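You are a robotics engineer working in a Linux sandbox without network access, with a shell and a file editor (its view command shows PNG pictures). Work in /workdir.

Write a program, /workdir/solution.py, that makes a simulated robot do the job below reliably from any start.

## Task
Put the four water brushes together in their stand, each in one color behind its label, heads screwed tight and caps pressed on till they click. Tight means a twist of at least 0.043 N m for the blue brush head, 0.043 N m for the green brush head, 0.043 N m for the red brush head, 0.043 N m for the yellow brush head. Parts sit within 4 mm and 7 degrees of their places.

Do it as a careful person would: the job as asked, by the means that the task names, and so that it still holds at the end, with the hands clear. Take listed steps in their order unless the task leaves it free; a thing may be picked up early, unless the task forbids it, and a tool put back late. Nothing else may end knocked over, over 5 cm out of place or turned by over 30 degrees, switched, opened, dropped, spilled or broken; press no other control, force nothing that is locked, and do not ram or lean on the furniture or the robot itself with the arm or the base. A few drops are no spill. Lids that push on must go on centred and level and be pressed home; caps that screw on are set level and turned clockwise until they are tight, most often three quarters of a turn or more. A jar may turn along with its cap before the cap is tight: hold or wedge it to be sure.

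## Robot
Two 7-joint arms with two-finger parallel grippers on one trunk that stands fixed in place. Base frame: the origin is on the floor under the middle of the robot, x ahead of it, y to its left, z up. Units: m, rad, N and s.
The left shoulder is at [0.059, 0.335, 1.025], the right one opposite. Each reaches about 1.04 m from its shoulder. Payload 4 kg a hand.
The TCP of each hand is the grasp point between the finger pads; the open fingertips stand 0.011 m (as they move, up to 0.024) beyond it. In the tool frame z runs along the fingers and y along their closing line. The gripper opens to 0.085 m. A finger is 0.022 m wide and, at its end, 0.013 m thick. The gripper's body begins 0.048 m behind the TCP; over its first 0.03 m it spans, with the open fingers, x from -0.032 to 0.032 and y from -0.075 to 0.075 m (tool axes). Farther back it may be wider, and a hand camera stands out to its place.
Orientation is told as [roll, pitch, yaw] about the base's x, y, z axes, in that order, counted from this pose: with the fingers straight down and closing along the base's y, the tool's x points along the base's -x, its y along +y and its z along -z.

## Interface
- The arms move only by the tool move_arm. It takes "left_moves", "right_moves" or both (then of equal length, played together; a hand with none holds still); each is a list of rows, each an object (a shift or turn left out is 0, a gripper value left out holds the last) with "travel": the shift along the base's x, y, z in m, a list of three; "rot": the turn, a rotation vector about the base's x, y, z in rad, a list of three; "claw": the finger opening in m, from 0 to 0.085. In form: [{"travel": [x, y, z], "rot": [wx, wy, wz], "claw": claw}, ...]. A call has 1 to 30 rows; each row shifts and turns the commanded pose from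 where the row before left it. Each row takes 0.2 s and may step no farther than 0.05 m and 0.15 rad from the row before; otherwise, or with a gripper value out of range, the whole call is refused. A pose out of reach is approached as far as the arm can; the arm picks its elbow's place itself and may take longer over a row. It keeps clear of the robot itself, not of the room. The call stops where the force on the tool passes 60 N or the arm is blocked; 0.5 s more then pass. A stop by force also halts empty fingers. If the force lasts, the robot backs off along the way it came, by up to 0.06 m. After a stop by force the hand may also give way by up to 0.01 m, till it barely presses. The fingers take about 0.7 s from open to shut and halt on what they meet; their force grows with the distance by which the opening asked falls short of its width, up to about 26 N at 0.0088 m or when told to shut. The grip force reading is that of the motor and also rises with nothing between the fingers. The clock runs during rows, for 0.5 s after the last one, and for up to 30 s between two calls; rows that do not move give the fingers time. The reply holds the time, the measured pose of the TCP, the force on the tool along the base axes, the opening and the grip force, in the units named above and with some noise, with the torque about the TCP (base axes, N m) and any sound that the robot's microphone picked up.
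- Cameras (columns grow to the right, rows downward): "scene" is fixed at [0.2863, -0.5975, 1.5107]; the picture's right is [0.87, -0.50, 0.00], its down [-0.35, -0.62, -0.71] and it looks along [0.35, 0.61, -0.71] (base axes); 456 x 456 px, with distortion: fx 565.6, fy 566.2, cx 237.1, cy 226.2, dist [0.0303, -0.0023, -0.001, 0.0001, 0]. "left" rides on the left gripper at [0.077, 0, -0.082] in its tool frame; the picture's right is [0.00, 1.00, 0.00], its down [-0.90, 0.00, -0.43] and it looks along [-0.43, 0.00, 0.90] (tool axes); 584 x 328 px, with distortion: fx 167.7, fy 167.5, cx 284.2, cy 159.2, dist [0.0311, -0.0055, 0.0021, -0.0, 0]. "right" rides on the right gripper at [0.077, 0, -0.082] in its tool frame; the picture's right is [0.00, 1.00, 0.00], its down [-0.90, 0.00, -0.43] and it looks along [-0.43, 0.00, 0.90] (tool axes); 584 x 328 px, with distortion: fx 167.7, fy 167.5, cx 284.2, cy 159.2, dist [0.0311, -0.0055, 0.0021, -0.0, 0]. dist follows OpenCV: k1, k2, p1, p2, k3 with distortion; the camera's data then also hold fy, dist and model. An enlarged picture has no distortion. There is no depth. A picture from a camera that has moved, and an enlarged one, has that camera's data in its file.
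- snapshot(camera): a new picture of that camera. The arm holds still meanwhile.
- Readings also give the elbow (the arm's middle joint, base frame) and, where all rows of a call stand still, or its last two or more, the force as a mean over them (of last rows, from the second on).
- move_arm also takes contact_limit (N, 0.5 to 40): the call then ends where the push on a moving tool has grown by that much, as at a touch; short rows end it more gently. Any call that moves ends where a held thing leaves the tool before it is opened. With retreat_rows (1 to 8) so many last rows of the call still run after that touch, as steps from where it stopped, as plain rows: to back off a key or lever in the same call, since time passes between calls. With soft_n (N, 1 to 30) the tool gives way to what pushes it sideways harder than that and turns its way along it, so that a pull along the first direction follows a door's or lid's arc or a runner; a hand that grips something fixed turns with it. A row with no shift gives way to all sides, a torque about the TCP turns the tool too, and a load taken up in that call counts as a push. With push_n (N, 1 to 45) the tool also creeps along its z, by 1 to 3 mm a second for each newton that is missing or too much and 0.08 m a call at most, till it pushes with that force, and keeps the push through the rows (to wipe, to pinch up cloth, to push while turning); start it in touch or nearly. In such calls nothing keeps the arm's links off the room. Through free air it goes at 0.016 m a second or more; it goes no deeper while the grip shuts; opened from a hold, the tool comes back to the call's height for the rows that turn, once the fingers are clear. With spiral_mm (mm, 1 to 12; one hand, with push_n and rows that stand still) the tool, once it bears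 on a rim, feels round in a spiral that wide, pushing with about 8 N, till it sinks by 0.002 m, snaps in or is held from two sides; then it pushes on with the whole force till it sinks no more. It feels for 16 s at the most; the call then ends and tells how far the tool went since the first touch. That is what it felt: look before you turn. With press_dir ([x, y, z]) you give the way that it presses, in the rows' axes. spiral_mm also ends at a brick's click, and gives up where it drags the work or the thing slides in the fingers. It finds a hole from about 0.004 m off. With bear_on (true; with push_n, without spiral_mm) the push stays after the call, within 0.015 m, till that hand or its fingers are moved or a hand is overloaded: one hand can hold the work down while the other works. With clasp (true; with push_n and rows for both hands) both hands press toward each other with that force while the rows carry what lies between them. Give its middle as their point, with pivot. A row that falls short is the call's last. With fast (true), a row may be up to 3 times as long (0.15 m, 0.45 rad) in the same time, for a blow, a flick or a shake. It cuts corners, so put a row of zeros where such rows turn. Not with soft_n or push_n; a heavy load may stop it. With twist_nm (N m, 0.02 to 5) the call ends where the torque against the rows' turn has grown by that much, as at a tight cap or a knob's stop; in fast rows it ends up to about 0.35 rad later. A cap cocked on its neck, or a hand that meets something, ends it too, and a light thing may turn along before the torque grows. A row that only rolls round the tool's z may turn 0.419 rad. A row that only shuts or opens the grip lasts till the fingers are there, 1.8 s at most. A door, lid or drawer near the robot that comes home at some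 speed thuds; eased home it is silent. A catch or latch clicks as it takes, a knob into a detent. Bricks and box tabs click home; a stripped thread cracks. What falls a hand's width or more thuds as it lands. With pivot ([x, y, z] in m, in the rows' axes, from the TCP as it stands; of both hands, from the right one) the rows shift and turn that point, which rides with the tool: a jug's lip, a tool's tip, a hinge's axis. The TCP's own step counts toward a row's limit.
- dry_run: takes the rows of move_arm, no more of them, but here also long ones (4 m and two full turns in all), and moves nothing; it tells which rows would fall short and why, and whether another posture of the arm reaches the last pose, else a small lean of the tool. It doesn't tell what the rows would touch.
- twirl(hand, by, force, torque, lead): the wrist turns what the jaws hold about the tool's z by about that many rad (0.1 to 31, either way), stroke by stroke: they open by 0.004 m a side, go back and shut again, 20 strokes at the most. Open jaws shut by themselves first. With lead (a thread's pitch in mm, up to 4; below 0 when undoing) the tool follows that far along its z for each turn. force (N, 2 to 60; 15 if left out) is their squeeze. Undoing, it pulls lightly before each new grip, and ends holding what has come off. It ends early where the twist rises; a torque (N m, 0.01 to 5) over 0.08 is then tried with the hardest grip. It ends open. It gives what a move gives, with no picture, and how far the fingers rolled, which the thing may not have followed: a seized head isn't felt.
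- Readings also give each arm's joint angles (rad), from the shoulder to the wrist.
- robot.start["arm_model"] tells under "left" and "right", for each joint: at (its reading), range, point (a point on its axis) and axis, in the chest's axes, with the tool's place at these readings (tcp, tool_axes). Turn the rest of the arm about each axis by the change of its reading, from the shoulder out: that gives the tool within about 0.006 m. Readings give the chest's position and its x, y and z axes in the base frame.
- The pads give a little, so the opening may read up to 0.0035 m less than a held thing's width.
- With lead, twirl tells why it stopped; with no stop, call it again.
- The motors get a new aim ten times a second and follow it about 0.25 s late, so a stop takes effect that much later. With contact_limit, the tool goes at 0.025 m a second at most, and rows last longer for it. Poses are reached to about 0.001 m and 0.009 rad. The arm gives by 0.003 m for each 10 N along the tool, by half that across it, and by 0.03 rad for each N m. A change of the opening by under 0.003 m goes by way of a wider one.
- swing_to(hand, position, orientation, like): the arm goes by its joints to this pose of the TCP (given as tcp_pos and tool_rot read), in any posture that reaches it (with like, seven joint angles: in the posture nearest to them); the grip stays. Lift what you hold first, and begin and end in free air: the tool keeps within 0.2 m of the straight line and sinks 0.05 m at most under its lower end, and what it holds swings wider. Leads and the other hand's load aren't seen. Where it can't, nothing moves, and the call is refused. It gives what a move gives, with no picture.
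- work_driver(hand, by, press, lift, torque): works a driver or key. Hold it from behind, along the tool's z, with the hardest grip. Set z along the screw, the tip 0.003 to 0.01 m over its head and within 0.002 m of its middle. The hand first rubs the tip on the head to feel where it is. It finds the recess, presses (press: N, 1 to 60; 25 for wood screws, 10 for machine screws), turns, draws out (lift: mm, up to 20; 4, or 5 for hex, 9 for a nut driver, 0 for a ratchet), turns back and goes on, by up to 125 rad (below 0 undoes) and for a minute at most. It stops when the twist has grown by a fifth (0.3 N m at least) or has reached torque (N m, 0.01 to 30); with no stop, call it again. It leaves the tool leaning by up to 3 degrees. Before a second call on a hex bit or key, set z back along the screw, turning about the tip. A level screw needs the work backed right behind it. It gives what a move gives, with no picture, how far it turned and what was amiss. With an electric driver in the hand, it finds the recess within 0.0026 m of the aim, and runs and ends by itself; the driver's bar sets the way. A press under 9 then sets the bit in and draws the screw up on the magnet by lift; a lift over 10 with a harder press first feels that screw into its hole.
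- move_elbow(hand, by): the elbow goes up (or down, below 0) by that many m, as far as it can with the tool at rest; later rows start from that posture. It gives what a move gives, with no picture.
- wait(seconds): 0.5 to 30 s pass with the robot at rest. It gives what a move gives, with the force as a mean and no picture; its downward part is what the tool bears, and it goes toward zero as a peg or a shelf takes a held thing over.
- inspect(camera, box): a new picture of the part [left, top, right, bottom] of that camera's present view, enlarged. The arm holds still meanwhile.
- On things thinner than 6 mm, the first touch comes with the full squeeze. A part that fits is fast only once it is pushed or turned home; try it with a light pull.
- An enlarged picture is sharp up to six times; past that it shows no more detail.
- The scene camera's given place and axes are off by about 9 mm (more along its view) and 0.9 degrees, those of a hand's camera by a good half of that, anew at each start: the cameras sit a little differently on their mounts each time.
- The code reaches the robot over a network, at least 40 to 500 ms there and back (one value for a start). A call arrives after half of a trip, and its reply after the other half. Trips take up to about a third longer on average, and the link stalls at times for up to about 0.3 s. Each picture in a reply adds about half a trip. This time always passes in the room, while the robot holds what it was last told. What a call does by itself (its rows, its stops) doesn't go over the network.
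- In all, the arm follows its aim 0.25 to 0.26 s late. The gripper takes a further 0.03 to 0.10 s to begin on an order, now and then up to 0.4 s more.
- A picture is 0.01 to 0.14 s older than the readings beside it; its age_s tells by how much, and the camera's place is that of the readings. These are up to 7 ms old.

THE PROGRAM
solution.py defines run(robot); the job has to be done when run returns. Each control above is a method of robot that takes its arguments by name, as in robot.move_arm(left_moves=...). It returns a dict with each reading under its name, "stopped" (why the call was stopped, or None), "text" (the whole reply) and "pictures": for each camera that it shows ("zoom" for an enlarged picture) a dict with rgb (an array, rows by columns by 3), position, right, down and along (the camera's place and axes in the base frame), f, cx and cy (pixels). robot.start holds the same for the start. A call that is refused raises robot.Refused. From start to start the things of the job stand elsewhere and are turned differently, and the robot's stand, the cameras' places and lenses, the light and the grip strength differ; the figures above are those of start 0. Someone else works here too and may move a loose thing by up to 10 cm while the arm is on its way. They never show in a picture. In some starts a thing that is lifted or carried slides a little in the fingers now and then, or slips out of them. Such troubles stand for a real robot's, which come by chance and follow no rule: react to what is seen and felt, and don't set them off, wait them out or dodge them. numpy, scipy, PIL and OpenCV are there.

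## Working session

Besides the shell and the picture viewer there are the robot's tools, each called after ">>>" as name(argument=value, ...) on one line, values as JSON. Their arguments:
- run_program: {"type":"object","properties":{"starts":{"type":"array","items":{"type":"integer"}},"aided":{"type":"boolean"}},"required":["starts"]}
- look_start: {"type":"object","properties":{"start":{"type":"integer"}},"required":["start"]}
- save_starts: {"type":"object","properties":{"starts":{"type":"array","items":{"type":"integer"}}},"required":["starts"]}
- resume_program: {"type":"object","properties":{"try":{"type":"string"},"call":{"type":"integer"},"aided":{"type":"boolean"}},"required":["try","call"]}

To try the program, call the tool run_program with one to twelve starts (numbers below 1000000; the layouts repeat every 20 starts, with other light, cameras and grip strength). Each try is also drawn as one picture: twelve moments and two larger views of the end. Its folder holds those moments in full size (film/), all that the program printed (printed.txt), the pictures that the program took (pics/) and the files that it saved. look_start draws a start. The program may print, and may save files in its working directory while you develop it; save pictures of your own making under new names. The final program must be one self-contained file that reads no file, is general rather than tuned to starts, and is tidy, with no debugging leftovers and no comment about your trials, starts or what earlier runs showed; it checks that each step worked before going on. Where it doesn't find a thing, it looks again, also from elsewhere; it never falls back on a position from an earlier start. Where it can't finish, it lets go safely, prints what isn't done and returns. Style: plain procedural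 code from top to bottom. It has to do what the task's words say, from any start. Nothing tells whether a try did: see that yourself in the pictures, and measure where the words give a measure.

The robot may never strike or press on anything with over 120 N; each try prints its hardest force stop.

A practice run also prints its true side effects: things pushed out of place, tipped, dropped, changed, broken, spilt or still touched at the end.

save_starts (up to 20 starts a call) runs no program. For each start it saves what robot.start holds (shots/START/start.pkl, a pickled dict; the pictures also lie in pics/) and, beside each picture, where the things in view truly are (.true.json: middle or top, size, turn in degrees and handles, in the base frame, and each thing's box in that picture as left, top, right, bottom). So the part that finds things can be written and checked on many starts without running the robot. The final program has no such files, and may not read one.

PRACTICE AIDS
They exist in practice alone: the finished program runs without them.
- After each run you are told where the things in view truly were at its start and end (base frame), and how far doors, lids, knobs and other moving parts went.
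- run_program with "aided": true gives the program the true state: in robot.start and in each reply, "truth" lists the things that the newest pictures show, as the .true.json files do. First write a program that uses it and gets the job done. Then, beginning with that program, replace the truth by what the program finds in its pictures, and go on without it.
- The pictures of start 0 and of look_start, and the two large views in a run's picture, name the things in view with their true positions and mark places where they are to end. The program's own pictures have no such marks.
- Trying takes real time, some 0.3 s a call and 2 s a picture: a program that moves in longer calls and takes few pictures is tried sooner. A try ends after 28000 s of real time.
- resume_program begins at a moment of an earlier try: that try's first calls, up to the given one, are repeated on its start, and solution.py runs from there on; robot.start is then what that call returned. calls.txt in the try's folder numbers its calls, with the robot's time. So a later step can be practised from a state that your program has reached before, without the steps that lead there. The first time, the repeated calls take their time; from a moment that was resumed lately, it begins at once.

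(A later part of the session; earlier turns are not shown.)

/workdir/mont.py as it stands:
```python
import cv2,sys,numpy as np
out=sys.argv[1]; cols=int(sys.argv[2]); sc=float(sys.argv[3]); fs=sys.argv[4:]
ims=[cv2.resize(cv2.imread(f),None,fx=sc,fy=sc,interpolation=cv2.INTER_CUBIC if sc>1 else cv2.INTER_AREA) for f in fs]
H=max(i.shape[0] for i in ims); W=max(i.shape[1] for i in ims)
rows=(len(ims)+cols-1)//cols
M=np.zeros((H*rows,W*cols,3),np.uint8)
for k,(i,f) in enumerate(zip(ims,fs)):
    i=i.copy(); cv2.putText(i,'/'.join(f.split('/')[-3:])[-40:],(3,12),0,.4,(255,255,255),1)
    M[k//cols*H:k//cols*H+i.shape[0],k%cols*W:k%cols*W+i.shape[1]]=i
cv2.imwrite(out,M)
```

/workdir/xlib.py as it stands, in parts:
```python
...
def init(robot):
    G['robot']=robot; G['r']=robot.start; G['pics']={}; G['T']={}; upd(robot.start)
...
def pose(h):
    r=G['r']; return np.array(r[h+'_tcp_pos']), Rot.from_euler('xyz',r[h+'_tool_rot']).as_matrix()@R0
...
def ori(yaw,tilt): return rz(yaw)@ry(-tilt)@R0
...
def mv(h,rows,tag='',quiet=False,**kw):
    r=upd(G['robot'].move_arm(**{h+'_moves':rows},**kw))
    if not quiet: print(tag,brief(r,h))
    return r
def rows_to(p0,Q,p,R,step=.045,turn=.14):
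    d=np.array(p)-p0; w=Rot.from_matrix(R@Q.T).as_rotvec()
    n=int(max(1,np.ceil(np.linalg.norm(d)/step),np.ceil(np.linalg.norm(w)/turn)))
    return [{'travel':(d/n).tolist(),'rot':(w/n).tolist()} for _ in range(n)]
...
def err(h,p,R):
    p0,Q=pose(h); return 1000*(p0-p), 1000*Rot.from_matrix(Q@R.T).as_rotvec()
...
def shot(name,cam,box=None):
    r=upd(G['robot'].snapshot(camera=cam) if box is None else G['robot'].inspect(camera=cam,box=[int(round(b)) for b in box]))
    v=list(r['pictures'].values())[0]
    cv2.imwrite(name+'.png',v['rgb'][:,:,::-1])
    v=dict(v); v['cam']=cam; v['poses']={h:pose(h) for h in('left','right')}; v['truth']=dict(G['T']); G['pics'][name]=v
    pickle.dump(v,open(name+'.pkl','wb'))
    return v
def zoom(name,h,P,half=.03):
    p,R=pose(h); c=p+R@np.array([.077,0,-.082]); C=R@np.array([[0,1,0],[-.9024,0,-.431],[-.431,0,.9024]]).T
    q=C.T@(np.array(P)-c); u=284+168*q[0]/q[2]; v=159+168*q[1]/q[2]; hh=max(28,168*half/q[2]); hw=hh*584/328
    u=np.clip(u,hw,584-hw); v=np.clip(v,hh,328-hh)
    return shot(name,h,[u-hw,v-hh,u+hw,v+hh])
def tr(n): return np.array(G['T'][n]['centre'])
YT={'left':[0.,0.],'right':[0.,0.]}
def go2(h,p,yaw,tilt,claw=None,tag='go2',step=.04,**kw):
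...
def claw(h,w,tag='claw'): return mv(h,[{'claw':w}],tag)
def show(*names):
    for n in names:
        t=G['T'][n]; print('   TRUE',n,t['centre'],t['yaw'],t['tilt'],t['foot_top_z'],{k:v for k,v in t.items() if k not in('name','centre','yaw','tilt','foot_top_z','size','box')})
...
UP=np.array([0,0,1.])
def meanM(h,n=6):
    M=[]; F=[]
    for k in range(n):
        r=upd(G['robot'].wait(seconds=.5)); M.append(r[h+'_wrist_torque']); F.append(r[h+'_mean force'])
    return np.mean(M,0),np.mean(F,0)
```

>>> resume_program(try="006_start4", call=126, aided=true)

```text
start 4: the program ran to its end; ended at 340 s after 56 calls; force stops 0; side effects: brushes cap blue is still touched; picture: runs/008_start4/film.png
truly, at the start (base frame, m): water brush stand middle [0.567, 0.012, 0.781], turned -86.0 degrees; blue brush barrel middle [0.605, 0.251, 0.782], turned 0.0 degrees; green brush barrel middle [0.497, 0.251, 0.782], turned 0.0 degrees; red brush barrel middle [0.659, 0.361, 0.782], turned 0.0 degrees; yellow brush barrel middle [0.551, 0.361, 0.782], turned 0.0 degrees; blue brush head middle [0.528, -0.27, 0.792], turned -90.0 degrees; blue brush cap middle [0.63, -0.384, 0.789], turned -57.0 degrees; green brush head middle [0.528, -0.39, 0.793], turned -90.0 degrees; green brush cap middle [0.629, -0.258, 0.789], turned -44.0 degrees; red brush head middle [0.528, -0.21, 0.795], turned -90.0 degrees; red brush cap middle [0.618, -0.33, 0.789], turned -90.0 degrees; yellow brush head middle [0.515, -0.334, 0.794], turned 29.0 degrees; yellow brush cap middle [0.618, -0.21, 0.789], turned -90.0 degrees; brush head board middle [0.578, -0.3, 0.771], turned -90.0 degrees; brush barrel board middle [0.578, 0.3, 0.768], turned -90.0 degrees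; water brush leaflet middle [0.822, 0.0, 0.895], turned -90.0 degrees
truly, at the end (base frame, m): water brush stand middle [0.565, 0.014, 0.781], turned -85.0 degrees; blue brush barrel middle [0.566, 0.103, 0.832], turned 91.0 degrees; green brush barrel middle [0.571, 0.044, 0.817], turned 99.0 degrees; red brush barrel middle [0.659, 0.361, 0.782], turned 0.0 degrees; yellow brush barrel middle [0.551, 0.361, 0.782], turned 0.0 degrees; blue brush head middle [0.567, 0.103, 0.893], turned -93.0 degrees; blue brush cap middle [0.567, 0.103, 0.912], turned 3.0 degrees; green brush cap middle [0.629, -0.258, 0.789], turned -44.0 degrees; red brush head middle [0.528, -0.21, 0.795], turned -90.0 degrees; red brush cap middle [0.618, -0.33, 0.789], turned -90.0 degrees; yellow brush cap middle [0.618, -0.21, 0.789], turned -90.0 degrees; brush barrel board middle [0.578, 0.3, 0.768], turned -90.0 degrees; water brush leaflet middle [0.822, 0.0, 0.895], turned -90.0 degrees; black paint tube middle [0.966, 0.103, 0.766], turned -84.0 degrees; brush head board middle [0.578, -0.3, 0.771], turned -90.0 degrees
truly, parts that move: watercolour set lid turns from 0 (shut) to 184 (open) degrees: -0 at the start, -0 to -0 on the way, -0 at the end
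= []
   TRUE blue brush cap [0.567, 0.105, 0.897] 3.0 0 [0.876, 0.918] {}
down t=328.7 right p=[0.5683, 0.1044, 0.9184] r=[0.003, 0.0, -0.005] F=[-1.1, -1.7, 12.2] M=[-0.1, 0.14, 0.01] w=0.0133 g=29.3 stop= []
   TRUE blue brush cap [0.568, 0.105, 0.897] 3.0 1 [0.876, 0.918] {}
   TRUE blue brush head [0.568, 0.105, 0.878] -93.0 1 [0.854, 0.902] {}
   TRUE blue brush barrel [0.566, 0.104, 0.817] 91.0 1 [0.772, 0.862] {}
up t=330.5 right p=[0.5681, 0.1046, 0.9185] r=[0.002, 0.002, -0.005] F=[-1.5, -0.1, 7.3] M=[-0.03, 0.11, 0.05] w=0.0133 g=29.5 stop= []
   TRUE blue brush cap [0.568, 0.105, 0.897] 3.0 1 [0.876, 0.918] {}
   TRUE blue brush head [0.567, 0.105, 0.878] -93.0 1 [0.854, 0.902] {}
   TRUE blue brush barrel [0.566, 0.104, 0.817] 91.0 1 [0.772, 0.862] {}
up t=332.3 right p=[0.568, 0.1041, 0.9187] r=[0.0, 0.004, -0.005] F=[-0.8, 0.0, 2.8] M=[0.04, -0.02, 0.05] w=0.0133 g=29.6 stop= []
   TRUE blue brush cap [0.567, 0.104, 0.897] 3.0 1 [0.876, 0.918] {}
   TRUE blue brush head [0.567, 0.104, 0.878] -93.0 1 [0.854, 0.902] {}
   TRUE blue brush barrel [0.566, 0.104, 0.817] 91.0 1 [0.772, 0.862] {}
up t=334.2 right p=[0.5674, 0.1037, 0.922] r=[0.0, 0.002, -0.005] F=[0.5, 0.9, 0.7] M=[0.03, -0.02, 0.0] w=0.0133 g=30.0 stop= []
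   TRUE blue brush cap [0.567, 0.104, 0.9] 3.0 1 [0.879, 0.921] {}
   TRUE blue brush head [0.567, 0.104, 0.881] -93.0 1 [0.857, 0.905] {}
   TRUE blue brush barrel [0.566, 0.104, 0.82] 91.0 1 [0.775, 0.865] {}
up t=336.0 right p=[0.5672, 0.1036, 0.9258] r=[0.0, 0.002, -0.005] F=[-0.2, 0.0, -0.4] M=[-0.04, -0.04, 0.0] w=0.0133 g=29.4 stop= []
   TRUE blue brush cap [0.567, 0.104, 0.904] 3.0 1 [0.883, 0.925] {}
   TRUE blue brush head [0.567, 0.104, 0.885] -93.0 1 [0.861, 0.909] {}
   TRUE blue brush barrel [0.566, 0.104, 0.824] 91.0 1 [0.779, 0.869] {}
up t=337.8 right p=[0.5671, 0.1034, 0.9309] r=[0.0, 0.002, -0.005] F=[0.9, 0.3, -0.2] M=[0.02, -0.04, 0.0] w=0.0133 g=29.4 stop= []
   TRUE blue brush cap [0.567, 0.103, 0.909] 3.0 1 [0.888, 0.93] {}
   TRUE blue brush head [0.567, 0.103, 0.89] -93.0 1 [0.866, 0.914] {}
   TRUE blue brush barrel [0.566, 0.103, 0.829] 91.0 1 [0.784, 0.874] {}
up t=339.6 right p=[0.5672, 0.1033, 0.934] r=[0.0, 0.002, -0.005] F=[0.0, -0.2, 0.3] M=[0.04, -0.04, -0.01] w=0.0133 g=30.1 stop= []
   TRUE blue brush cap [0.567, 0.103, 0.912] 3.0 1 [0.891, 0.933] {}
   TRUE blue brush head [0.567, 0.103, 0.893] -93.0 1 [0.869, 0.917] {}
   TRUE blue brush barrel [0.566, 0.103, 0.832] 91.0 1 [0.787, 0.877] {}
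```

```bash
cd /workdir/runs/008_start4; cut -c1-220 printed.txt | tail -n +12 | sed 's/ r=.* F=/ F=/'; python3 /workdir/mont.py /workdir/v/a.png 3 1 c0.png c1.png c2.png c2r.png c4.png c5.png
```

```text
     err [-0.3  0.  -1.7] [ 2.7333  0.7274 -3.4032] [-0.372, 0.757, -0.595, 1.1, 0.401, 1.391, 2.454]
   TRUE blue brush cap [0.629, -0.384, 0.948] -27.0 0 [0.927, 0.969] {}
go2 t=296.3 right p=[0.5651, 0.1025, 0.9728] F=[0.1, 0.0, -0.5] M=[0.03, 0.0, 0.02] w=0.0133 g=30.2 stop= []
     err [-0.9 -1.2 -2.7] [ 0.003 -3.     2.   ] [0.583, 1.037, -0.611, 0.489, 0.522, 1.688, 2.286]
go2 t=297.2 right p=[0.565, 0.1037, 0.9531] F=[-0.5, 0.1, 0.3] M=[0.0, -0.05, 0.01] w=0.0133 g=29.7 stop= []
     err [-1.   0.   2.6] [ 0.005  2.    -5.   ] [0.571, 1.045, -0.609, 0.541, 0.518, 1.637, 2.265]
  fine 2 [0.7 0.7 0.9] [-1.9925  3.005  -4.997 ]
   TRUE blue brush cap [0.566, 0.104, 0.93] 3.0 0 [0.909, 0.951] {}
   TRUE blue brush head [0.566, 0.104, 0.878] -95.0 0 [0.854, 0.902] {}
down t=302.2 right p=[0.5676, 0.1028, 0.9306] F=[-0.7, 0.2, -0.2] M=[-0.05, -0.03, 0.0] w=0.0133 g=28.8 stop= []
down t=303.7 right p=[0.5677, 0.1029, 0.9298] F=[0.0, 0.3, 0.2] M=[0.03, 0.02, 0.04] w=0.0133 g=30.2 stop= []
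   TRUE blue brush cap [0.567, 0.103, 0.908] 3.0 0 [0.887, 0.929] {}
down t=305.6 right p=[0.5682, 0.1035, 0.929] F=[-0.9, 1.1, 0.4] M=[-0.01, -0.02, 0.03] w=0.0133 g=29.9 stop= []
down t=307.1 right p=[0.5676, 0.1042, 0.9279] F=[-0.4, 0.9, 0.4] M=[0.04, 0.01, -0.01] w=0.0133 g=29.4 stop= []
   TRUE blue brush cap [0.567, 0.104, 0.906] 3.0 0 [0.885, 0.927] {}
down t=308.9 right p=[0.5675, 0.1046, 0.9262] F=[0.0, -0.3, -0.2] M=[-0.02, -0.01, -0.02] w=0.0133 g=30.1 stop= []
down t=310.4 right p=[0.5677, 0.1043, 0.9254] F=[0.4, -0.1, -1.0] M=[0.01, 0.0, 0.02] w=0.0133 g=29.5 stop= []
   TRUE blue brush cap [0.567, 0.104, 0.904] 3.0 0 [0.883, 0.925] {}
down t=312.2 right p=[0.5676, 0.1031, 0.9237] F=[0.0, -0.1, 0.0] M=[-0.02, -0.01, 0.0] w=0.0133 g=29.2 stop= []
down t=313.7 right p=[0.567, 0.104, 0.9223] F=[0.0, 1.0, 0.3] M=[-0.02, 0.01, -0.02] w=0.0133 g=29.9 stop= []
   TRUE blue brush cap [0.567, 0.104, 0.901] 3.0 0 [0.88, 0.922] {}
down t=315.5 right p=[0.5669, 0.104, 0.9201] F=[0.8, 0.5, 0.2] M=[-0.01, 0.0, -0.02] w=0.0133 g=29.7 stop= []
down t=317.0 right p=[0.5669, 0.104, 0.9198] F=[0.2, -0.6, 1.6] M=[-0.01, 0.02, 0.03] w=0.0133 g=29.9 stop= []
   TRUE blue brush cap [0.567, 0.104, 0.898] 3.0 0 [0.877, 0.919] {}
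down t=318.8 right p=[0.5669, 0.104, 0.9196] F=[-0.3, 0.2, 2.0] M=[-0.03, -0.02, 0.01] w=0.0133 g=30.0 stop= []
down t=320.3 right p=[0.5666, 0.1041, 0.9187] F=[0.5, -0.8, 4.5] M=[-0.04, 0.05, 0.01] w=0.0133 g=30.1 stop= ['heard: snap']
   TRUE blue brush cap [0.566, 0.104, 0.897] 3.0 0 [0.876, 0.918] {}
down t=322.1 right p=[0.5669, 0.1038, 0.9186] F=[-0.7, 0.5, 6.1] M=[0.03, 0.06, -0.02] w=0.0133 g=29.8 stop= []
down t=323.6 right p=[0.5677, 0.1038, 0.9186] F=[-0.1, -0.1, 7.4] M=[-0.06, 0.12, 0.0] w=0.0133 g=29.6 stop= []
   TRUE blue brush cap [0.567, 0.104, 0.897] 3.0 0 [0.876, 0.918] {}
down t=325.4 right p=[0.5675, 0.1041, 0.9185] F=[0.0, -0.5, 9.0] M=[-0.05, 0.1, 0.04] w=0.0133 g=29.8 stop= []
down t=326.9 right p=[0.5675, 0.1045, 0.9185] F=[-1.1, -1.3, 11.5] M=[-0.1, 0.1, 0.04] w=0.0133 g=29.4 stop= []
   TRUE blue brush cap [0.567, 0.105, 0.897] 3.0 0 [0.876, 0.918] {}
down t=328.7 right p=[0.5683, 0.1044, 0.9184] F=[-1.1, -1.7, 12.2] M=[-0.1, 0.14, 0.01] w=0.0133 g=29.3 stop= []
   TRUE blue brush cap [0.568, 0.105, 0.897] 3.0 1 [0.876, 0.918] {}
   TRUE blue brush head [0.568, 0.105, 0.878] -93.0 1 [0.854, 0.902] {}
   TRUE blue brush barrel [0.566, 0.104, 0.817] 91.0 1 [0.772, 0.862] {}
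up t=330.5 right p=[0.5681, 0.1046, 0.9185] F=[-1.5, -0.1, 7.3] M=[-0.03, 0.11, 0.05] w=0.0133 g=29.5 stop= []
   TRUE blue brush cap [0.568, 0.105, 0.897] 3.0 1 [0.876, 0.918] {}
   TRUE blue brush head [0.567, 0.105, 0.878] -93.0 1 [0.854, 0.902] {}
   TRUE blue brush barrel [0.566, 0.104, 0.817] 91.0 1 [0.772, 0.862] {}
up t=332.3 right p=[0.568, 0.1041, 0.9187] F=[-0.8, 0.0, 2.8] M=[0.04, -0.02, 0.05] w=0.0133 g=29.6 stop= []
   TRUE blue brush cap [0.567, 0.104, 0.897] 3.0 1 [0.876, 0.918] {}
   TRUE blue brush head [0.567, 0.104, 0.878] -93.0 1 [0.854, 0.902] {}
   TRUE blue brush barrel [0.566, 0.104, 0.817] 91.0 1 [0.772, 0.862] {}
up t=334.2 right p=[0.5674, 0.1037, 0.922] F=[0.5, 0.9, 0.7] M=[0.03, -0.02, 0.0] w=0.0133 g=30.0 stop= []
   TRUE blue brush cap [0.567, 0.104, 0.9] 3.0 1 [0.879, 0.921] {}
   TRUE blue brush head [0.567, 0.104, 0.881] -93.0 1 [0.857, 0.905] {}
   TRUE blue brush barrel [0.566, 0.104, 0.82] 91.0 1 [0.775, 0.865] {}
up t=336.0 right p=[0.5672, 0.1036, 0.9258] F=[-0.2, 0.0, -0.4] M=[-0.04, -0.04, 0.0] w=0.0133 g=29.4 stop= []
   TRUE blue brush cap [0.567, 0.104, 0.904] 3.0 1 [0.883, 0.925] {}
   TRUE blue brush head [0.567, 0.104, 0.885] -93.0 1 [0.861, 0.909] {}
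   TRUE blue brush barrel [0.566, 0.104, 0.824] 91.0 1 [0.779, 0.869] {}
up t=337.8 right p=[0.5671, 0.1034, 0.9309] F=[0.9, 0.3, -0.2] M=[0.02, -0.04, 0.0] w=0.0133 g=29.4 stop= []
   TRUE blue brush cap [0.567, 0.103, 0.909] 3.0 1 [0.888, 0.93] {}
   TRUE blue brush head [0.567, 0.103, 0.89] -93.0 1 [0.866, 0.914] {}
   TRUE blue brush barrel [0.566, 0.103, 0.829] 91.0 1 [0.784, 0.874] {}
up t=339.6 right p=[0.5672, 0.1033, 0.934] F=[0.0, -0.2, 0.3] M=[0.04, -0.04, -0.01] w=0.0133 g=30.1 stop= []
   TRUE blue brush cap [0.567, 0.103, 0.912] 3.0 1 [0.891, 0.933] {}
   TRUE blue brush head [0.567, 0.103, 0.893] -93.0 1 [0.869, 0.917] {}
   TRUE blue brush barrel [0.566, 0.103, 0.832] 91.0 1 [0.787, 0.877] {}
```

View /workdir/v/a.png

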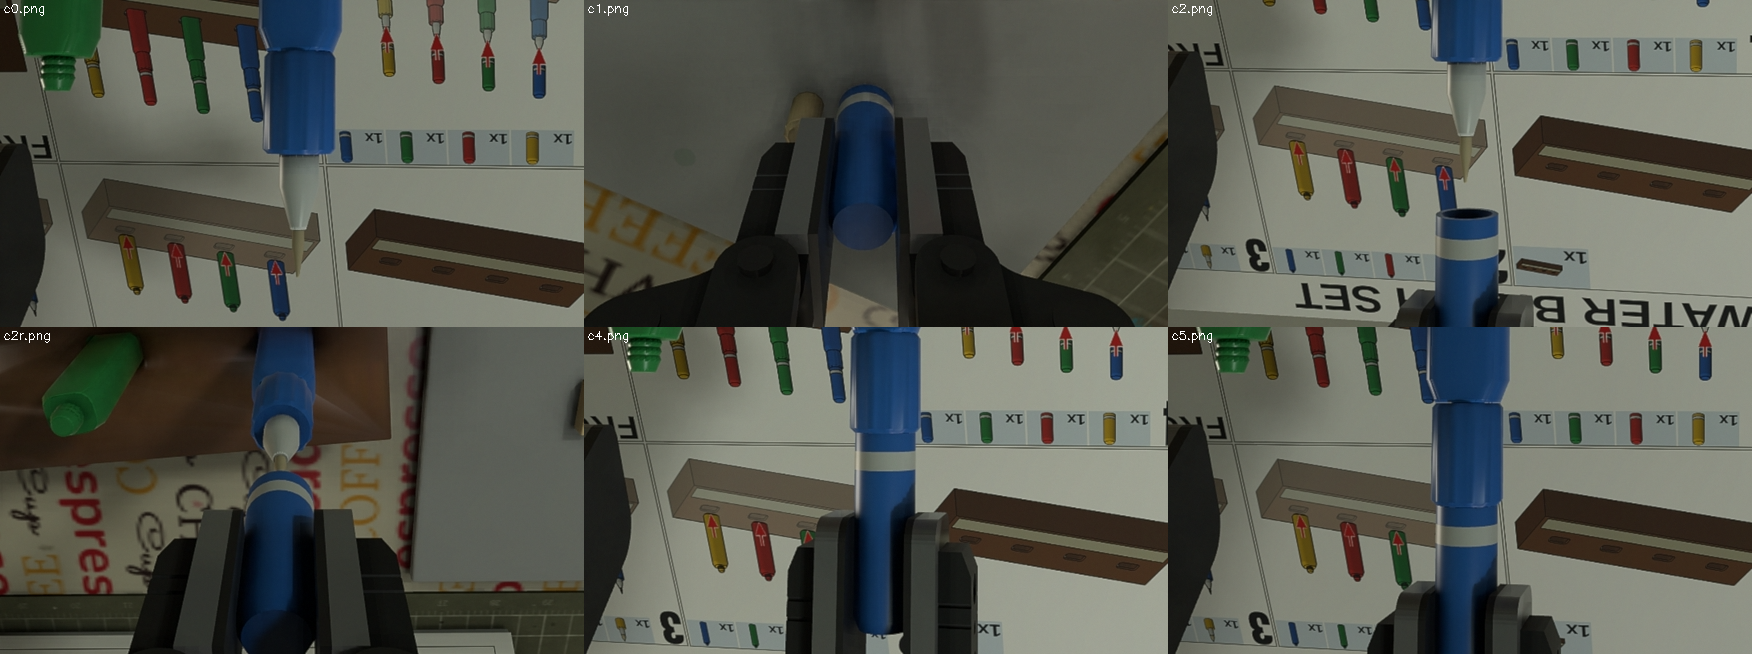

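```bash
cd /workdir
cat > e.py <<'EOF'
def run(robot):
    init(robot)
    rng=np.random.default_rng(0); h='right'
    def step(p,R,gain,dz=0,extra=[],**kw):
        e,w=err(h,p,R)
        mv(h,[{'travel':(-gain*e/1000+[0,0,dz]).tolist(),'rot':(-gain*w/1000*kw.pop('rg',1)).tolist()}]+extra,quiet=True,**kw)
    for strat in range(5):
        out=[]
        for k in range(8):
            p=np.array([.58,-.02,.93])+rng.uniform(-1,1,3)*[.08,.08,0]; yaw=rng.uniform(10,50); R=ori(yaw,22)
            p0,Q=pose(h); mv(h,rows_to(p0,Q,p+.05*UP,R),quiet=True)
            p0,Q=pose(h); mv(h,rows_to(p0,Q,p+.012*UP,R,.01),quiet=True)
            E=[err(h,p+.012*UP,R)[0]]
            for j in range(6):
                q=p+(.012-.002*j)*UP
                if strat==0: step(q,R,.5,-.002,rg=0)
                if strat==1: step(q,R,0,-.002,rg=0)
                if strat==2: step(p+.012*UP,R,.5,0,rg=0)
                if strat==3: step(q,R,.5,-.002,rg=0,contact_limit=4)
                if strat==4: step(q,R,.3,-.002,extra=[{}],rg=0)
                E.append(err(h,p+.012*UP if strat==2 else q-.002*UP,R)[0])
            out.append(E)
        out=np.array(out); print(strat,'xy rms',np.sqrt((out[:,:,:2]**2).sum(2).mean(0)),'max',np.linalg.norm(out[:,:,:2],axis=2).max(0),'z',np.sqrt((out[:,:,2]**2).mean(0)))
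        print(out[0].T)
EOF
cat xlib.py e.py > solution.py
```

```text
(no output)
```

>>> run_program(starts=[4], aided=true)

```text
start 4: the program ran to its end; ended at 351 s after 320 calls; force stops 0; side effects: none; picture: runs/009_start4/film.png
truly, at the start (base frame, m): water brush stand middle [0.567, 0.012, 0.781], turned -86.0 degrees; blue brush barrel middle [0.605, 0.251, 0.782], turned 0.0 degrees; green brush barrel middle [0.497, 0.251, 0.782], turned 0.0 degrees; red brush barrel middle [0.659, 0.361, 0.782], turned 0.0 degrees; yellow brush barrel middle [0.551, 0.361, 0.782], turned 0.0 degrees; blue brush head middle [0.528, -0.27, 0.792], turned -90.0 degrees; blue brush cap middle [0.63, -0.384, 0.789], turned -57.0 degrees; green brush head middle [0.528, -0.39, 0.793], turned -90.0 degrees; green brush cap middle [0.629, -0.258, 0.789], turned -44.0 degrees; red brush head middle [0.528, -0.21, 0.795], turned -90.0 degrees; red brush cap middle [0.618, -0.33, 0.789], turned -90.0 degrees; yellow brush head middle [0.515, -0.334, 0.794], turned 29.0 degrees; yellow brush cap middle [0.618, -0.21, 0.789], turned -90.0 degrees; brush head board middle [0.578, -0.3, 0.771], turned -90.0 degrees; brush barrel board middle [0.578, 0.3, 0.768], turned -90.0 degrees; water brush leaflet middle [0.822, 0.0, 0.895], turned -90.0 degrees
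truly, at the end (base frame, m): water brush stand middle [0.567, 0.012, 0.781], turned -86.0 degrees; blue brush barrel middle [0.605, 0.251, 0.782], turned 0.0 degrees; green brush barrel middle [0.497, 0.251, 0.782], turned 0.0 degrees; red brush barrel middle [0.659, 0.361, 0.782], turned 0.0 degrees; yellow brush barrel middle [0.551, 0.361, 0.782], turned 0.0 degrees; blue brush head middle [0.528, -0.27, 0.792], turned -90.0 degrees; blue brush cap middle [0.63, -0.384, 0.789], turned -57.0 degrees; green brush head middle [0.528, -0.39, 0.793], turned -90.0 degrees; green brush cap middle [0.629, -0.258, 0.789], turned -44.0 degrees; red brush head middle [0.528, -0.21, 0.795], turned -90.0 degrees; red brush cap middle [0.618, -0.33, 0.789], turned -90.0 degrees; yellow brush head middle [0.515, -0.334, 0.794], turned 29.0 degrees; yellow brush cap middle [0.618, -0.21, 0.789], turned -90.0 degrees; water brush leaflet middle [0.822, 0.0, 0.895], turned -90.0 degrees; brush head board middle [0.578, -0.3, 0.771], turned -90.0 degrees; watercolour set lid middle [0.834, -0.375, 0.779], turned to -0.0 degrees (shut 0.0, open 184.0)
truly, parts that move: watercolour set lid turns from 0 (shut) to 184 (open) degrees: -0 at the start, -0 to -0 on the way, -0 at the end
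0 xy rms [4.9189 4.3964 2.1489 2.072  2.1126 2.0648 2.0706] max [11.9357 11.9357  5.6514  5.6119  5.5136  5.5136  5.6119] z [8.6037 9.3662 5.3052 6.2172 6.8406 7.5618 8.2494]
[[-0.8139  1.0861  0.1861  0.5861 -0.3139 -0.1139 -0.4139]
 [ 5.2341  2.4341  1.3341 -0.0659  0.0341  0.0341 -0.2659]
 [ 1.2    -0.      0.4     1.4     1.      0.3     0.1   ]]
1 xy rms [2.2688 1.9725 2.4571 2.4943 2.5464 2.771  2.7444] max [4.7043 4.2055 5.1393 4.9218 4.7872 5.9509 5.771 ] z [ 8.0749  8.1633  8.8435  9.5096 10.2092 10.9216 11.6424]
[[ 1.2846  0.5846  1.7846  1.1846  1.0846  1.0846  0.9846]
 [ 2.2619  2.0619  2.6619  3.6619  3.4619  3.4619  3.6619]
 [-0.7    -0.9    -1.2    -1.1    -1.     -1.3    -1.2   ]]
2 xy rms [2.2303 1.0412 0.8734 0.7999 0.6152 0.8373 0.8998] max [3.4225 1.9134 1.308  1.3405 0.9058 1.2944 1.1495] z [1.1495 0.8803 0.6185 0.5701 0.505  0.6124 0.5172]
[[ 0.4086  0.0086  0.1086  0.1086  0.8086  0.8086 -0.7914]
 [ 2.5808  0.5808  0.6808  0.5808 -0.2192 -0.2192 -0.8192]
 [ 0.7     1.1     1.1    -0.     -0.1    -0.1     0.7   ]]
3 xy rms [2.0048 1.2768 1.5066 1.4095 1.2638 1.379  1.3559] max [3.0523 2.3614 2.458  2.458  2.458  2.847  2.847 ] z [ 6.9089  6.5995  7.3763  8.3422  9.3056 10.0769 11.0209]
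[[ 1.3978  1.1978  1.1978  1.1978  1.1978  1.1978  1.1978]
 [ 1.7794  1.5794  1.5794  1.5794  1.5794  1.5794  1.5794]
 [ 8.7     7.9     9.6    11.6    13.6    15.6    17.6   ]]
4 xy rms [1.7059 1.0914 0.9626 0.8897 0.7815 0.7612 0.6474] max [3.0922 1.7951 1.3244 1.2587 1.2465 1.1597 0.8763] z [0.9804 0.9327 0.7228 0.5099 0.1275 0.3354 0.5799]
[[-0.2288 -0.0288 -0.0288  0.6712 -0.2288 -0.7288  0.1712]
 [ 0.0671  0.1671  0.1671 -0.7329 -1.0329 -0.3329  0.1671]
 [ 0.6     0.5     0.2     0.2    -0.2     0.1    -0.1   ]]
```

```bash
cd /workdir/runs/009_start4; cat printed.txt
```

```text
0 xy rms [4.9189 4.3964 2.1489 2.072  2.1126 2.0648 2.0706] max [11.9357 11.9357  5.6514  5.6119  5.5136  5.5136  5.6119] z [8.6037 9.3662 5.3052 6.2172 6.8406 7.5618 8.2494]
[[-0.8139  1.0861  0.1861  0.5861 -0.3139 -0.1139 -0.4139]
 [ 5.2341  2.4341  1.3341 -0.0659  0.0341  0.0341 -0.2659]
 [ 1.2    -0.      0.4     1.4     1.      0.3     0.1   ]]
1 xy rms [2.2688 1.9725 2.4571 2.4943 2.5464 2.771  2.7444] max [4.7043 4.2055 5.1393 4.9218 4.7872 5.9509 5.771 ] z [ 8.0749  8.1633  8.8435  9.5096 10.2092 10.9216 11.6424]
[[ 1.2846  0.5846  1.7846  1.1846  1.0846  1.0846  0.9846]
 [ 2.2619  2.0619  2.6619  3.6619  3.4619  3.4619  3.6619]
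 [-0.7    -0.9    -1.2    -1.1    -1.     -1.3    -1.2   ]]
2 xy rms [2.2303 1.0412 0.8734 0.7999 0.6152 0.8373 0.8998] max [3.4225 1.9134 1.308  1.3405 0.9058 1.2944 1.1495] z [1.1495 0.8803 0.6185 0.5701 0.505  0.6124 0.5172]
[[ 0.4086  0.0086  0.1086  0.1086  0.8086  0.8086 -0.7914]
 [ 2.5808  0.5808  0.6808  0.5808 -0.2192 -0.2192 -0.8192]
 [ 0.7     1.1     1.1    -0.     -0.1    -0.1     0.7   ]]
3 xy rms [2.0048 1.2768 1.5066 1.4095 1.2638 1.379  1.3559] max [3.0523 2.3614 2.458  2.458  2.458  2.847  2.847 ] z [ 6.9089  6.5995  7.3763  8.3422  9.3056 10.0769 11.0209]
[[ 1.3978  1.1978  1.1978  1.1978  1.1978  1.1978  1.1978]
 [ 1.7794  1.5794  1.5794  1.5794  1.5794  1.5794  1.5794]
 [ 8.7     7.9     9.6    11.6    13.6    15.6    17.6   ]]
4 xy rms [1.7059 1.0914 0.9626 0.8897 0.7815 0.7612 0.6474] max [3.0922 1.7951 1.3244 1.2587 1.2465 1.1597 0.8763] z [0.9804 0.9327 0.7228 0.5099 0.1275 0.3354 0.5799]
[[-0.2288 -0.0288 -0.0288  0.6712 -0.2288 -0.7288  0.1712]
 [ 0.0671  0.1671  0.1671 -0.7329 -1.0329 -0.3329  0.1671]
 [ 0.6     0.5     0.2     0.2    -0.2     0.1    -0.1   ]]
```

```bash
cd /workdir
cat >> xlib.py <<'EOF'
def settle(h,p,R,tol=.5,n=6):
    for k in range(n):
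        e,w=err(h,p,R)
        if np.linalg.norm(e)<tol: break
        g=.7 if np.linalg.norm(e)>1.5 else .45
        mv(h,[{'travel':(-g*e/1000).tolist(),'rot':(-(.6 if np.linalg.norm(w)>9 else 0)*w/1000).tolist()}],quiet=True)
    print('   settle',k,*err(h,p,R))
EOF
cat > e.py <<'EOF'
def run(robot):
    init(robot)
    YT['left']=[90,0]; YT['right']=[-90,-10]; h='right'
    shot('s0','right')
    col='blue'; N=np.array([.5655,.1035,.862])
    go2('left',[.55,.24,.95],270,0,claw=.085)
    go2('left',[.565,.20,.90],270,45)
    Hd=tr(col+' brush head'); Hd[2]=.768
    R=ori(-10,22); gl=np.array([.002,0,.014]); p=Hd+.0145*UP-R@gl
    go2(h,p+.09*UP,-10,22,claw=.032)
    go2(h,p+.005*UP,-10,22,step=.02); settle(h,p,R)
    claw(h,0)
    p0,Q=pose(h); bl=Q.T@(Hd-p0); print('bl',bl)
    go2(h,p+.14*UP,-10,22); show(col+' brush head')
    R=ori(85,22)
    go2(h,N+.04*UP-R@bl,85,22)
    def bottom(): p0,Q=pose(h); return 1000*(p0+Q@bl-N)
    for off in ([.004,0],[0,.003],[-.0022,0],[0,-.0015],[.001,0]):
        q=N+[*off,0]
        go2(h,q+.004*UP-R@bl,85,22); settle(h,q+.002*UP-R@bl,R)
        print('OFF',off,bottom())
        r=mv(h,[{},{}],'push',push_n=4,press_dir=[0,0,-1]); print('   bottom',bottom())
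        r=mv(h,[{},{},{}],'push',push_n=4,press_dir=[0,0,-1]); print('   bottom',bottom())
        zoom(f'off{off[0]}_{off[1]}','left',N,.025); show(col+' brush head',col+' brush barrel')
    C=N.copy()
    for k in range(13):
        p0,Q=pose(h); piv=Q@bl
        r=mv(h,[{'rot':[0,0,-.148],'travel':[0,0,-.00005]}]*13,'turn',pivot=piv.tolist(),twist_nm=.09,**({'push_n':2.5,'press_dir':[0,0,-1]} if k<7 else {}))
        print('   bottom',bottom())
        zoom(f'st{k}','left',N,.025); show(col+' brush head',col+' brush barrel','water brush stand')
        if r['stopped']:
            print(meanM(h)); 
            if k>8: break
        p0,Q=pose(h); C[2]=(p0+Q@bl)[2]
        mv(h,[{'claw':.026}]+[{'rot':[0,0,.148]}]*13,'back',pivot=(Q@bl).tolist()); print('   bottom',bottom())
        settle(h,C-R@bl,R,tol=.8)
        claw(h,0)
EOF
cat xlib.py e.py > solution.py
```

```text
(no output)
```

>>> resume_program(try="004_start4", call=58, aided=true)

```text
start 4: the program crashed; ended at 138 s after 15 calls; force stops 0; side effects: brushes head blue is still touched; picture: runs/010_start4/film.png
truly, at the start (base frame, m): water brush stand middle [0.567, 0.012, 0.781], turned -86.0 degrees; blue brush barrel middle [0.605, 0.251, 0.782], turned 0.0 degrees; green brush barrel middle [0.497, 0.251, 0.782], turned 0.0 degrees; red brush barrel middle [0.659, 0.361, 0.782], turned 0.0 degrees; yellow brush barrel middle [0.551, 0.361, 0.782], turned 0.0 degrees; blue brush head middle [0.528, -0.27, 0.792], turned -90.0 degrees; blue brush cap middle [0.63, -0.384, 0.789], turned -57.0 degrees; green brush head middle [0.528, -0.39, 0.793], turned -90.0 degrees; green brush cap middle [0.629, -0.258, 0.789], turned -44.0 degrees; red brush head middle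 [0.528, -0.21, 0.795], turned -90.0 degrees; red brush cap middle [0.618, -0.33, 0.789], turned -90.0 degrees; yellow brush head middle [0.515, -0.334, 0.794], turned 29.0 degrees; yellow brush cap middle [0.618, -0.21, 0.789], turned -90.0 degrees; brush head board middle [0.578, -0.3, 0.771], turned -90.0 degrees; brush barrel board middle [0.578, 0.3, 0.768], turned -90.0 degrees; water brush leaflet middle [0.822, 0.0, 0.895], turned -90.0 degrees
truly, at the end (base frame, m): water brush stand middle [0.565, 0.014, 0.781], turned -85.0 degrees; blue brush barrel middle [0.566, 0.104, 0.817], turned 92.0 degrees; green brush barrel middle [0.571, 0.044, 0.817], turned 99.0 degrees; red brush barrel middle [0.659, 0.361, 0.782], turned 0.0 degrees; yellow brush barrel middle [0.551, 0.361, 0.782], turned 0.0 degrees; blue brush head middle [0.562, 0.061, 0.928], turned -6.0 degrees; blue brush cap middle [0.63, -0.384, 0.789], turned -57.0 degrees; green brush head middle [0.528, -0.39, 0.793], turned -90.0 degrees; green brush cap middle [0.629, -0.258, 0.789], turned -44.0 degrees; red brush head middle [0.528, -0.21, 0.795], turned -90.0 degrees; red brush cap middle [0.618, -0.33, 0.789], turned -90.0 degrees; yellow brush head middle [0.515, -0.334, 0.794], turned 29.0 degrees; yellow brush cap middle [0.618, -0.21, 0.789], turned -90.0 degrees; brush barrel board middle [0.578, 0.3, 0.768], turned -90.0 degrees; water brush leaflet middle [0.822, 0.0, 0.895], turned -90.0 degrees; brush head board middle [0.578, -0.3, 0.771], turned -90.0 degrees
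 1.5  0.7] [-4.6019 -0.705   0.5051] [-0.127, 0.74, 0.089, 1.593, -0.911, 1.206, -0.852]
go2 t=124.1 right p=[0.5238, -0.2699, 0.8852] r=[0.002, -0.386, -0.173] F=[-0.2, 0.1, 0.2] M=[0.03, -0.03, 0.01] w=0.0321 g=0.0 stop= []
     err [-0.8614 -0.4887 -1.0298] [ 1.4751 -2.3175  2.284 ] [-0.143, 0.436, -0.483, 2.053, 0.853, 0.482, 1.976]
go2 t=125.8 right p=[0.5234, -0.2682, 0.8023] r=[0.002, -0.384, -0.176] F=[-0.4, -0.1, 0.1] M=[-0.01, 0.01, 0.01] w=0.0321 g=0.0 stop= []
     err [-1.2614  1.2113  1.0702] [ 1.8211 -0.3505 -0.7178] [0.155, 0.586, -0.098, 2.138, 1.283, 0.209, 1.499]
   settle 5 [0.3386 0.1113 0.8702] [ 1.8213 -0.3496  0.2822]
claw t=132.4 right p=[0.525, -0.2693, 0.7971] r=[0.002, -0.384, -0.175] F=[0.3, 0.0, 0.1] M=[0.0, 0.01, 0.0] w=0.0157 g=29.7 stop= []
bl [ 0.008  -0.0002  0.0281]
go2 t=134.1 right p=[0.5247, -0.2698, 0.9325] r=[-0.007, -0.382, -0.171] F=[0.4, 0.0, -0.4] M=[-0.01, -0.04, 0.03] w=0.0157 g=29.8 stop= []
     err [ 0.0386 -0.3887 -3.7298] [-6.0571  3.0592  0.9171] [-0.248, 0.368, -0.614, 1.974, 0.696, 0.623, 2.143]
   TRUE blue brush head [0.528, -0.271, 0.928] -90.0 0 [0.904, 0.952] {}
go2 t=138.1 right p=[0.5612, 0.0584, 0.9331] r=[0.0, -0.382, 1.288] F=[-0.6, -0.4, -0.5] M=[0.01, 0.02, 0.02] w=0.0157 g=29.3 stop= ['right hand out of reach, approached as far as the arm can: row 13 (row 13: joint 7 at its end (1 is at the shoulder); short by 0.015 m and 0.07 rad)']
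     err [ -3.8096 -42.0561   2.0003] [  -1.9419    0.3635 -195.5298] [0.024, 1.428, -1.953, 1.319, 1.555, 1.593, 3.054]
Traceback (most recent call last):
  File "solution.py", line 109, in run
    go2(h,q+.004*UP-R@bl,85,22); settle(h,q+.002*UP-R@bl,R)
    ~~~^^^^^^^^^^^^^^^^^^^^^^^^
  File "solution.py", line 65, in go2
    for i in range(0,len(rows),30): r=mv(h,rows[i:i+30],tag,**kw)
                                      ~~^^^^^^^^^^^^^^^^^^^^^^^^^
  File "solution.py", line 21, in mv
    r=upd(G['robot'].move_arm(**{h+'_moves':rows},**kw))
          ~~~~~~~~~~~~~~~~~~~^^^^^^^^^^^^^^^^^^^^^^^^^^
Refused: row 1 steps farther than a row can; nothing moved
```

```bash
cd /workdir/runs/010_start4; cut -c1-220 printed.txt | tail -n +8 | sed 's/ p=.* r=/ r=/; s/TRUE//; s/brush//; s/{}//' | grep -v "^claw\|^go2\|  err"; python3 /workdir/mont.py /workdir/v/a.png 3 .8 off*.png st0.png
```

```text
   settle 5 [0.3386 0.1113 0.8702] [ 1.8213 -0.3496  0.2822]
bl [ 0.008  -0.0002  0.0281]
    blue  head [0.528, -0.271, 0.928] -90.0 0 [0.904, 0.952] 
Traceback (most recent call last):
  File "solution.py", line 109, in run
    go2(h,q+.004*UP-R@bl,85,22); settle(h,q+.002*UP-R@bl,R)
    ~~~^^^^^^^^^^^^^^^^^^^^^^^^
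  File "solution.py", line 65, in go2
    for i in range(0,len(rows),30): r=mv(h,rows[i:i+30],tag,**kw)
                                      ~~^^^^^^^^^^^^^^^^^^^^^^^^^
  File "solution.py", line 21, in mv
    r=upd(G['robot'].move_arm(**{h+'_moves':rows},**kw))
          ~~~~~~~~~~~~~~~~~~~^^^^^^^^^^^^^^^^^^^^^^^^^^
Refused: row 1 steps farther than a row can; nothing moved[ WARN:0@0.009] global loadsave.cpp:275 findDecoder imread_('off*.png'): can't open/read file: check file path/integrity
Traceback (most recent call last):
  File "/workdir/mont.py", line 3, in <module>
    ims=[cv2.resize(cv2.imread(f),None,fx=sc,fy=sc,interpolation=cv2.INTER_CUBIC if sc>1 else cv2.INTER_AREA) for f in fs]
         ~~~~~~~~~~^^^^^^^^^^^^^^^^^^^^^^^^^^^^^^^^^^^^^^^^^^^^^^^^^^^^^^^^^^^^^^^^^^^^^^^^^^^^^^^^^^^^^^^^^^
cv2.error: OpenCV(4.12.0) /io/opencv/modules/imgproc/src/resize.cpp:4208: error: (-215:Assertion failed) !ssize.empty() in function 'resize'
```

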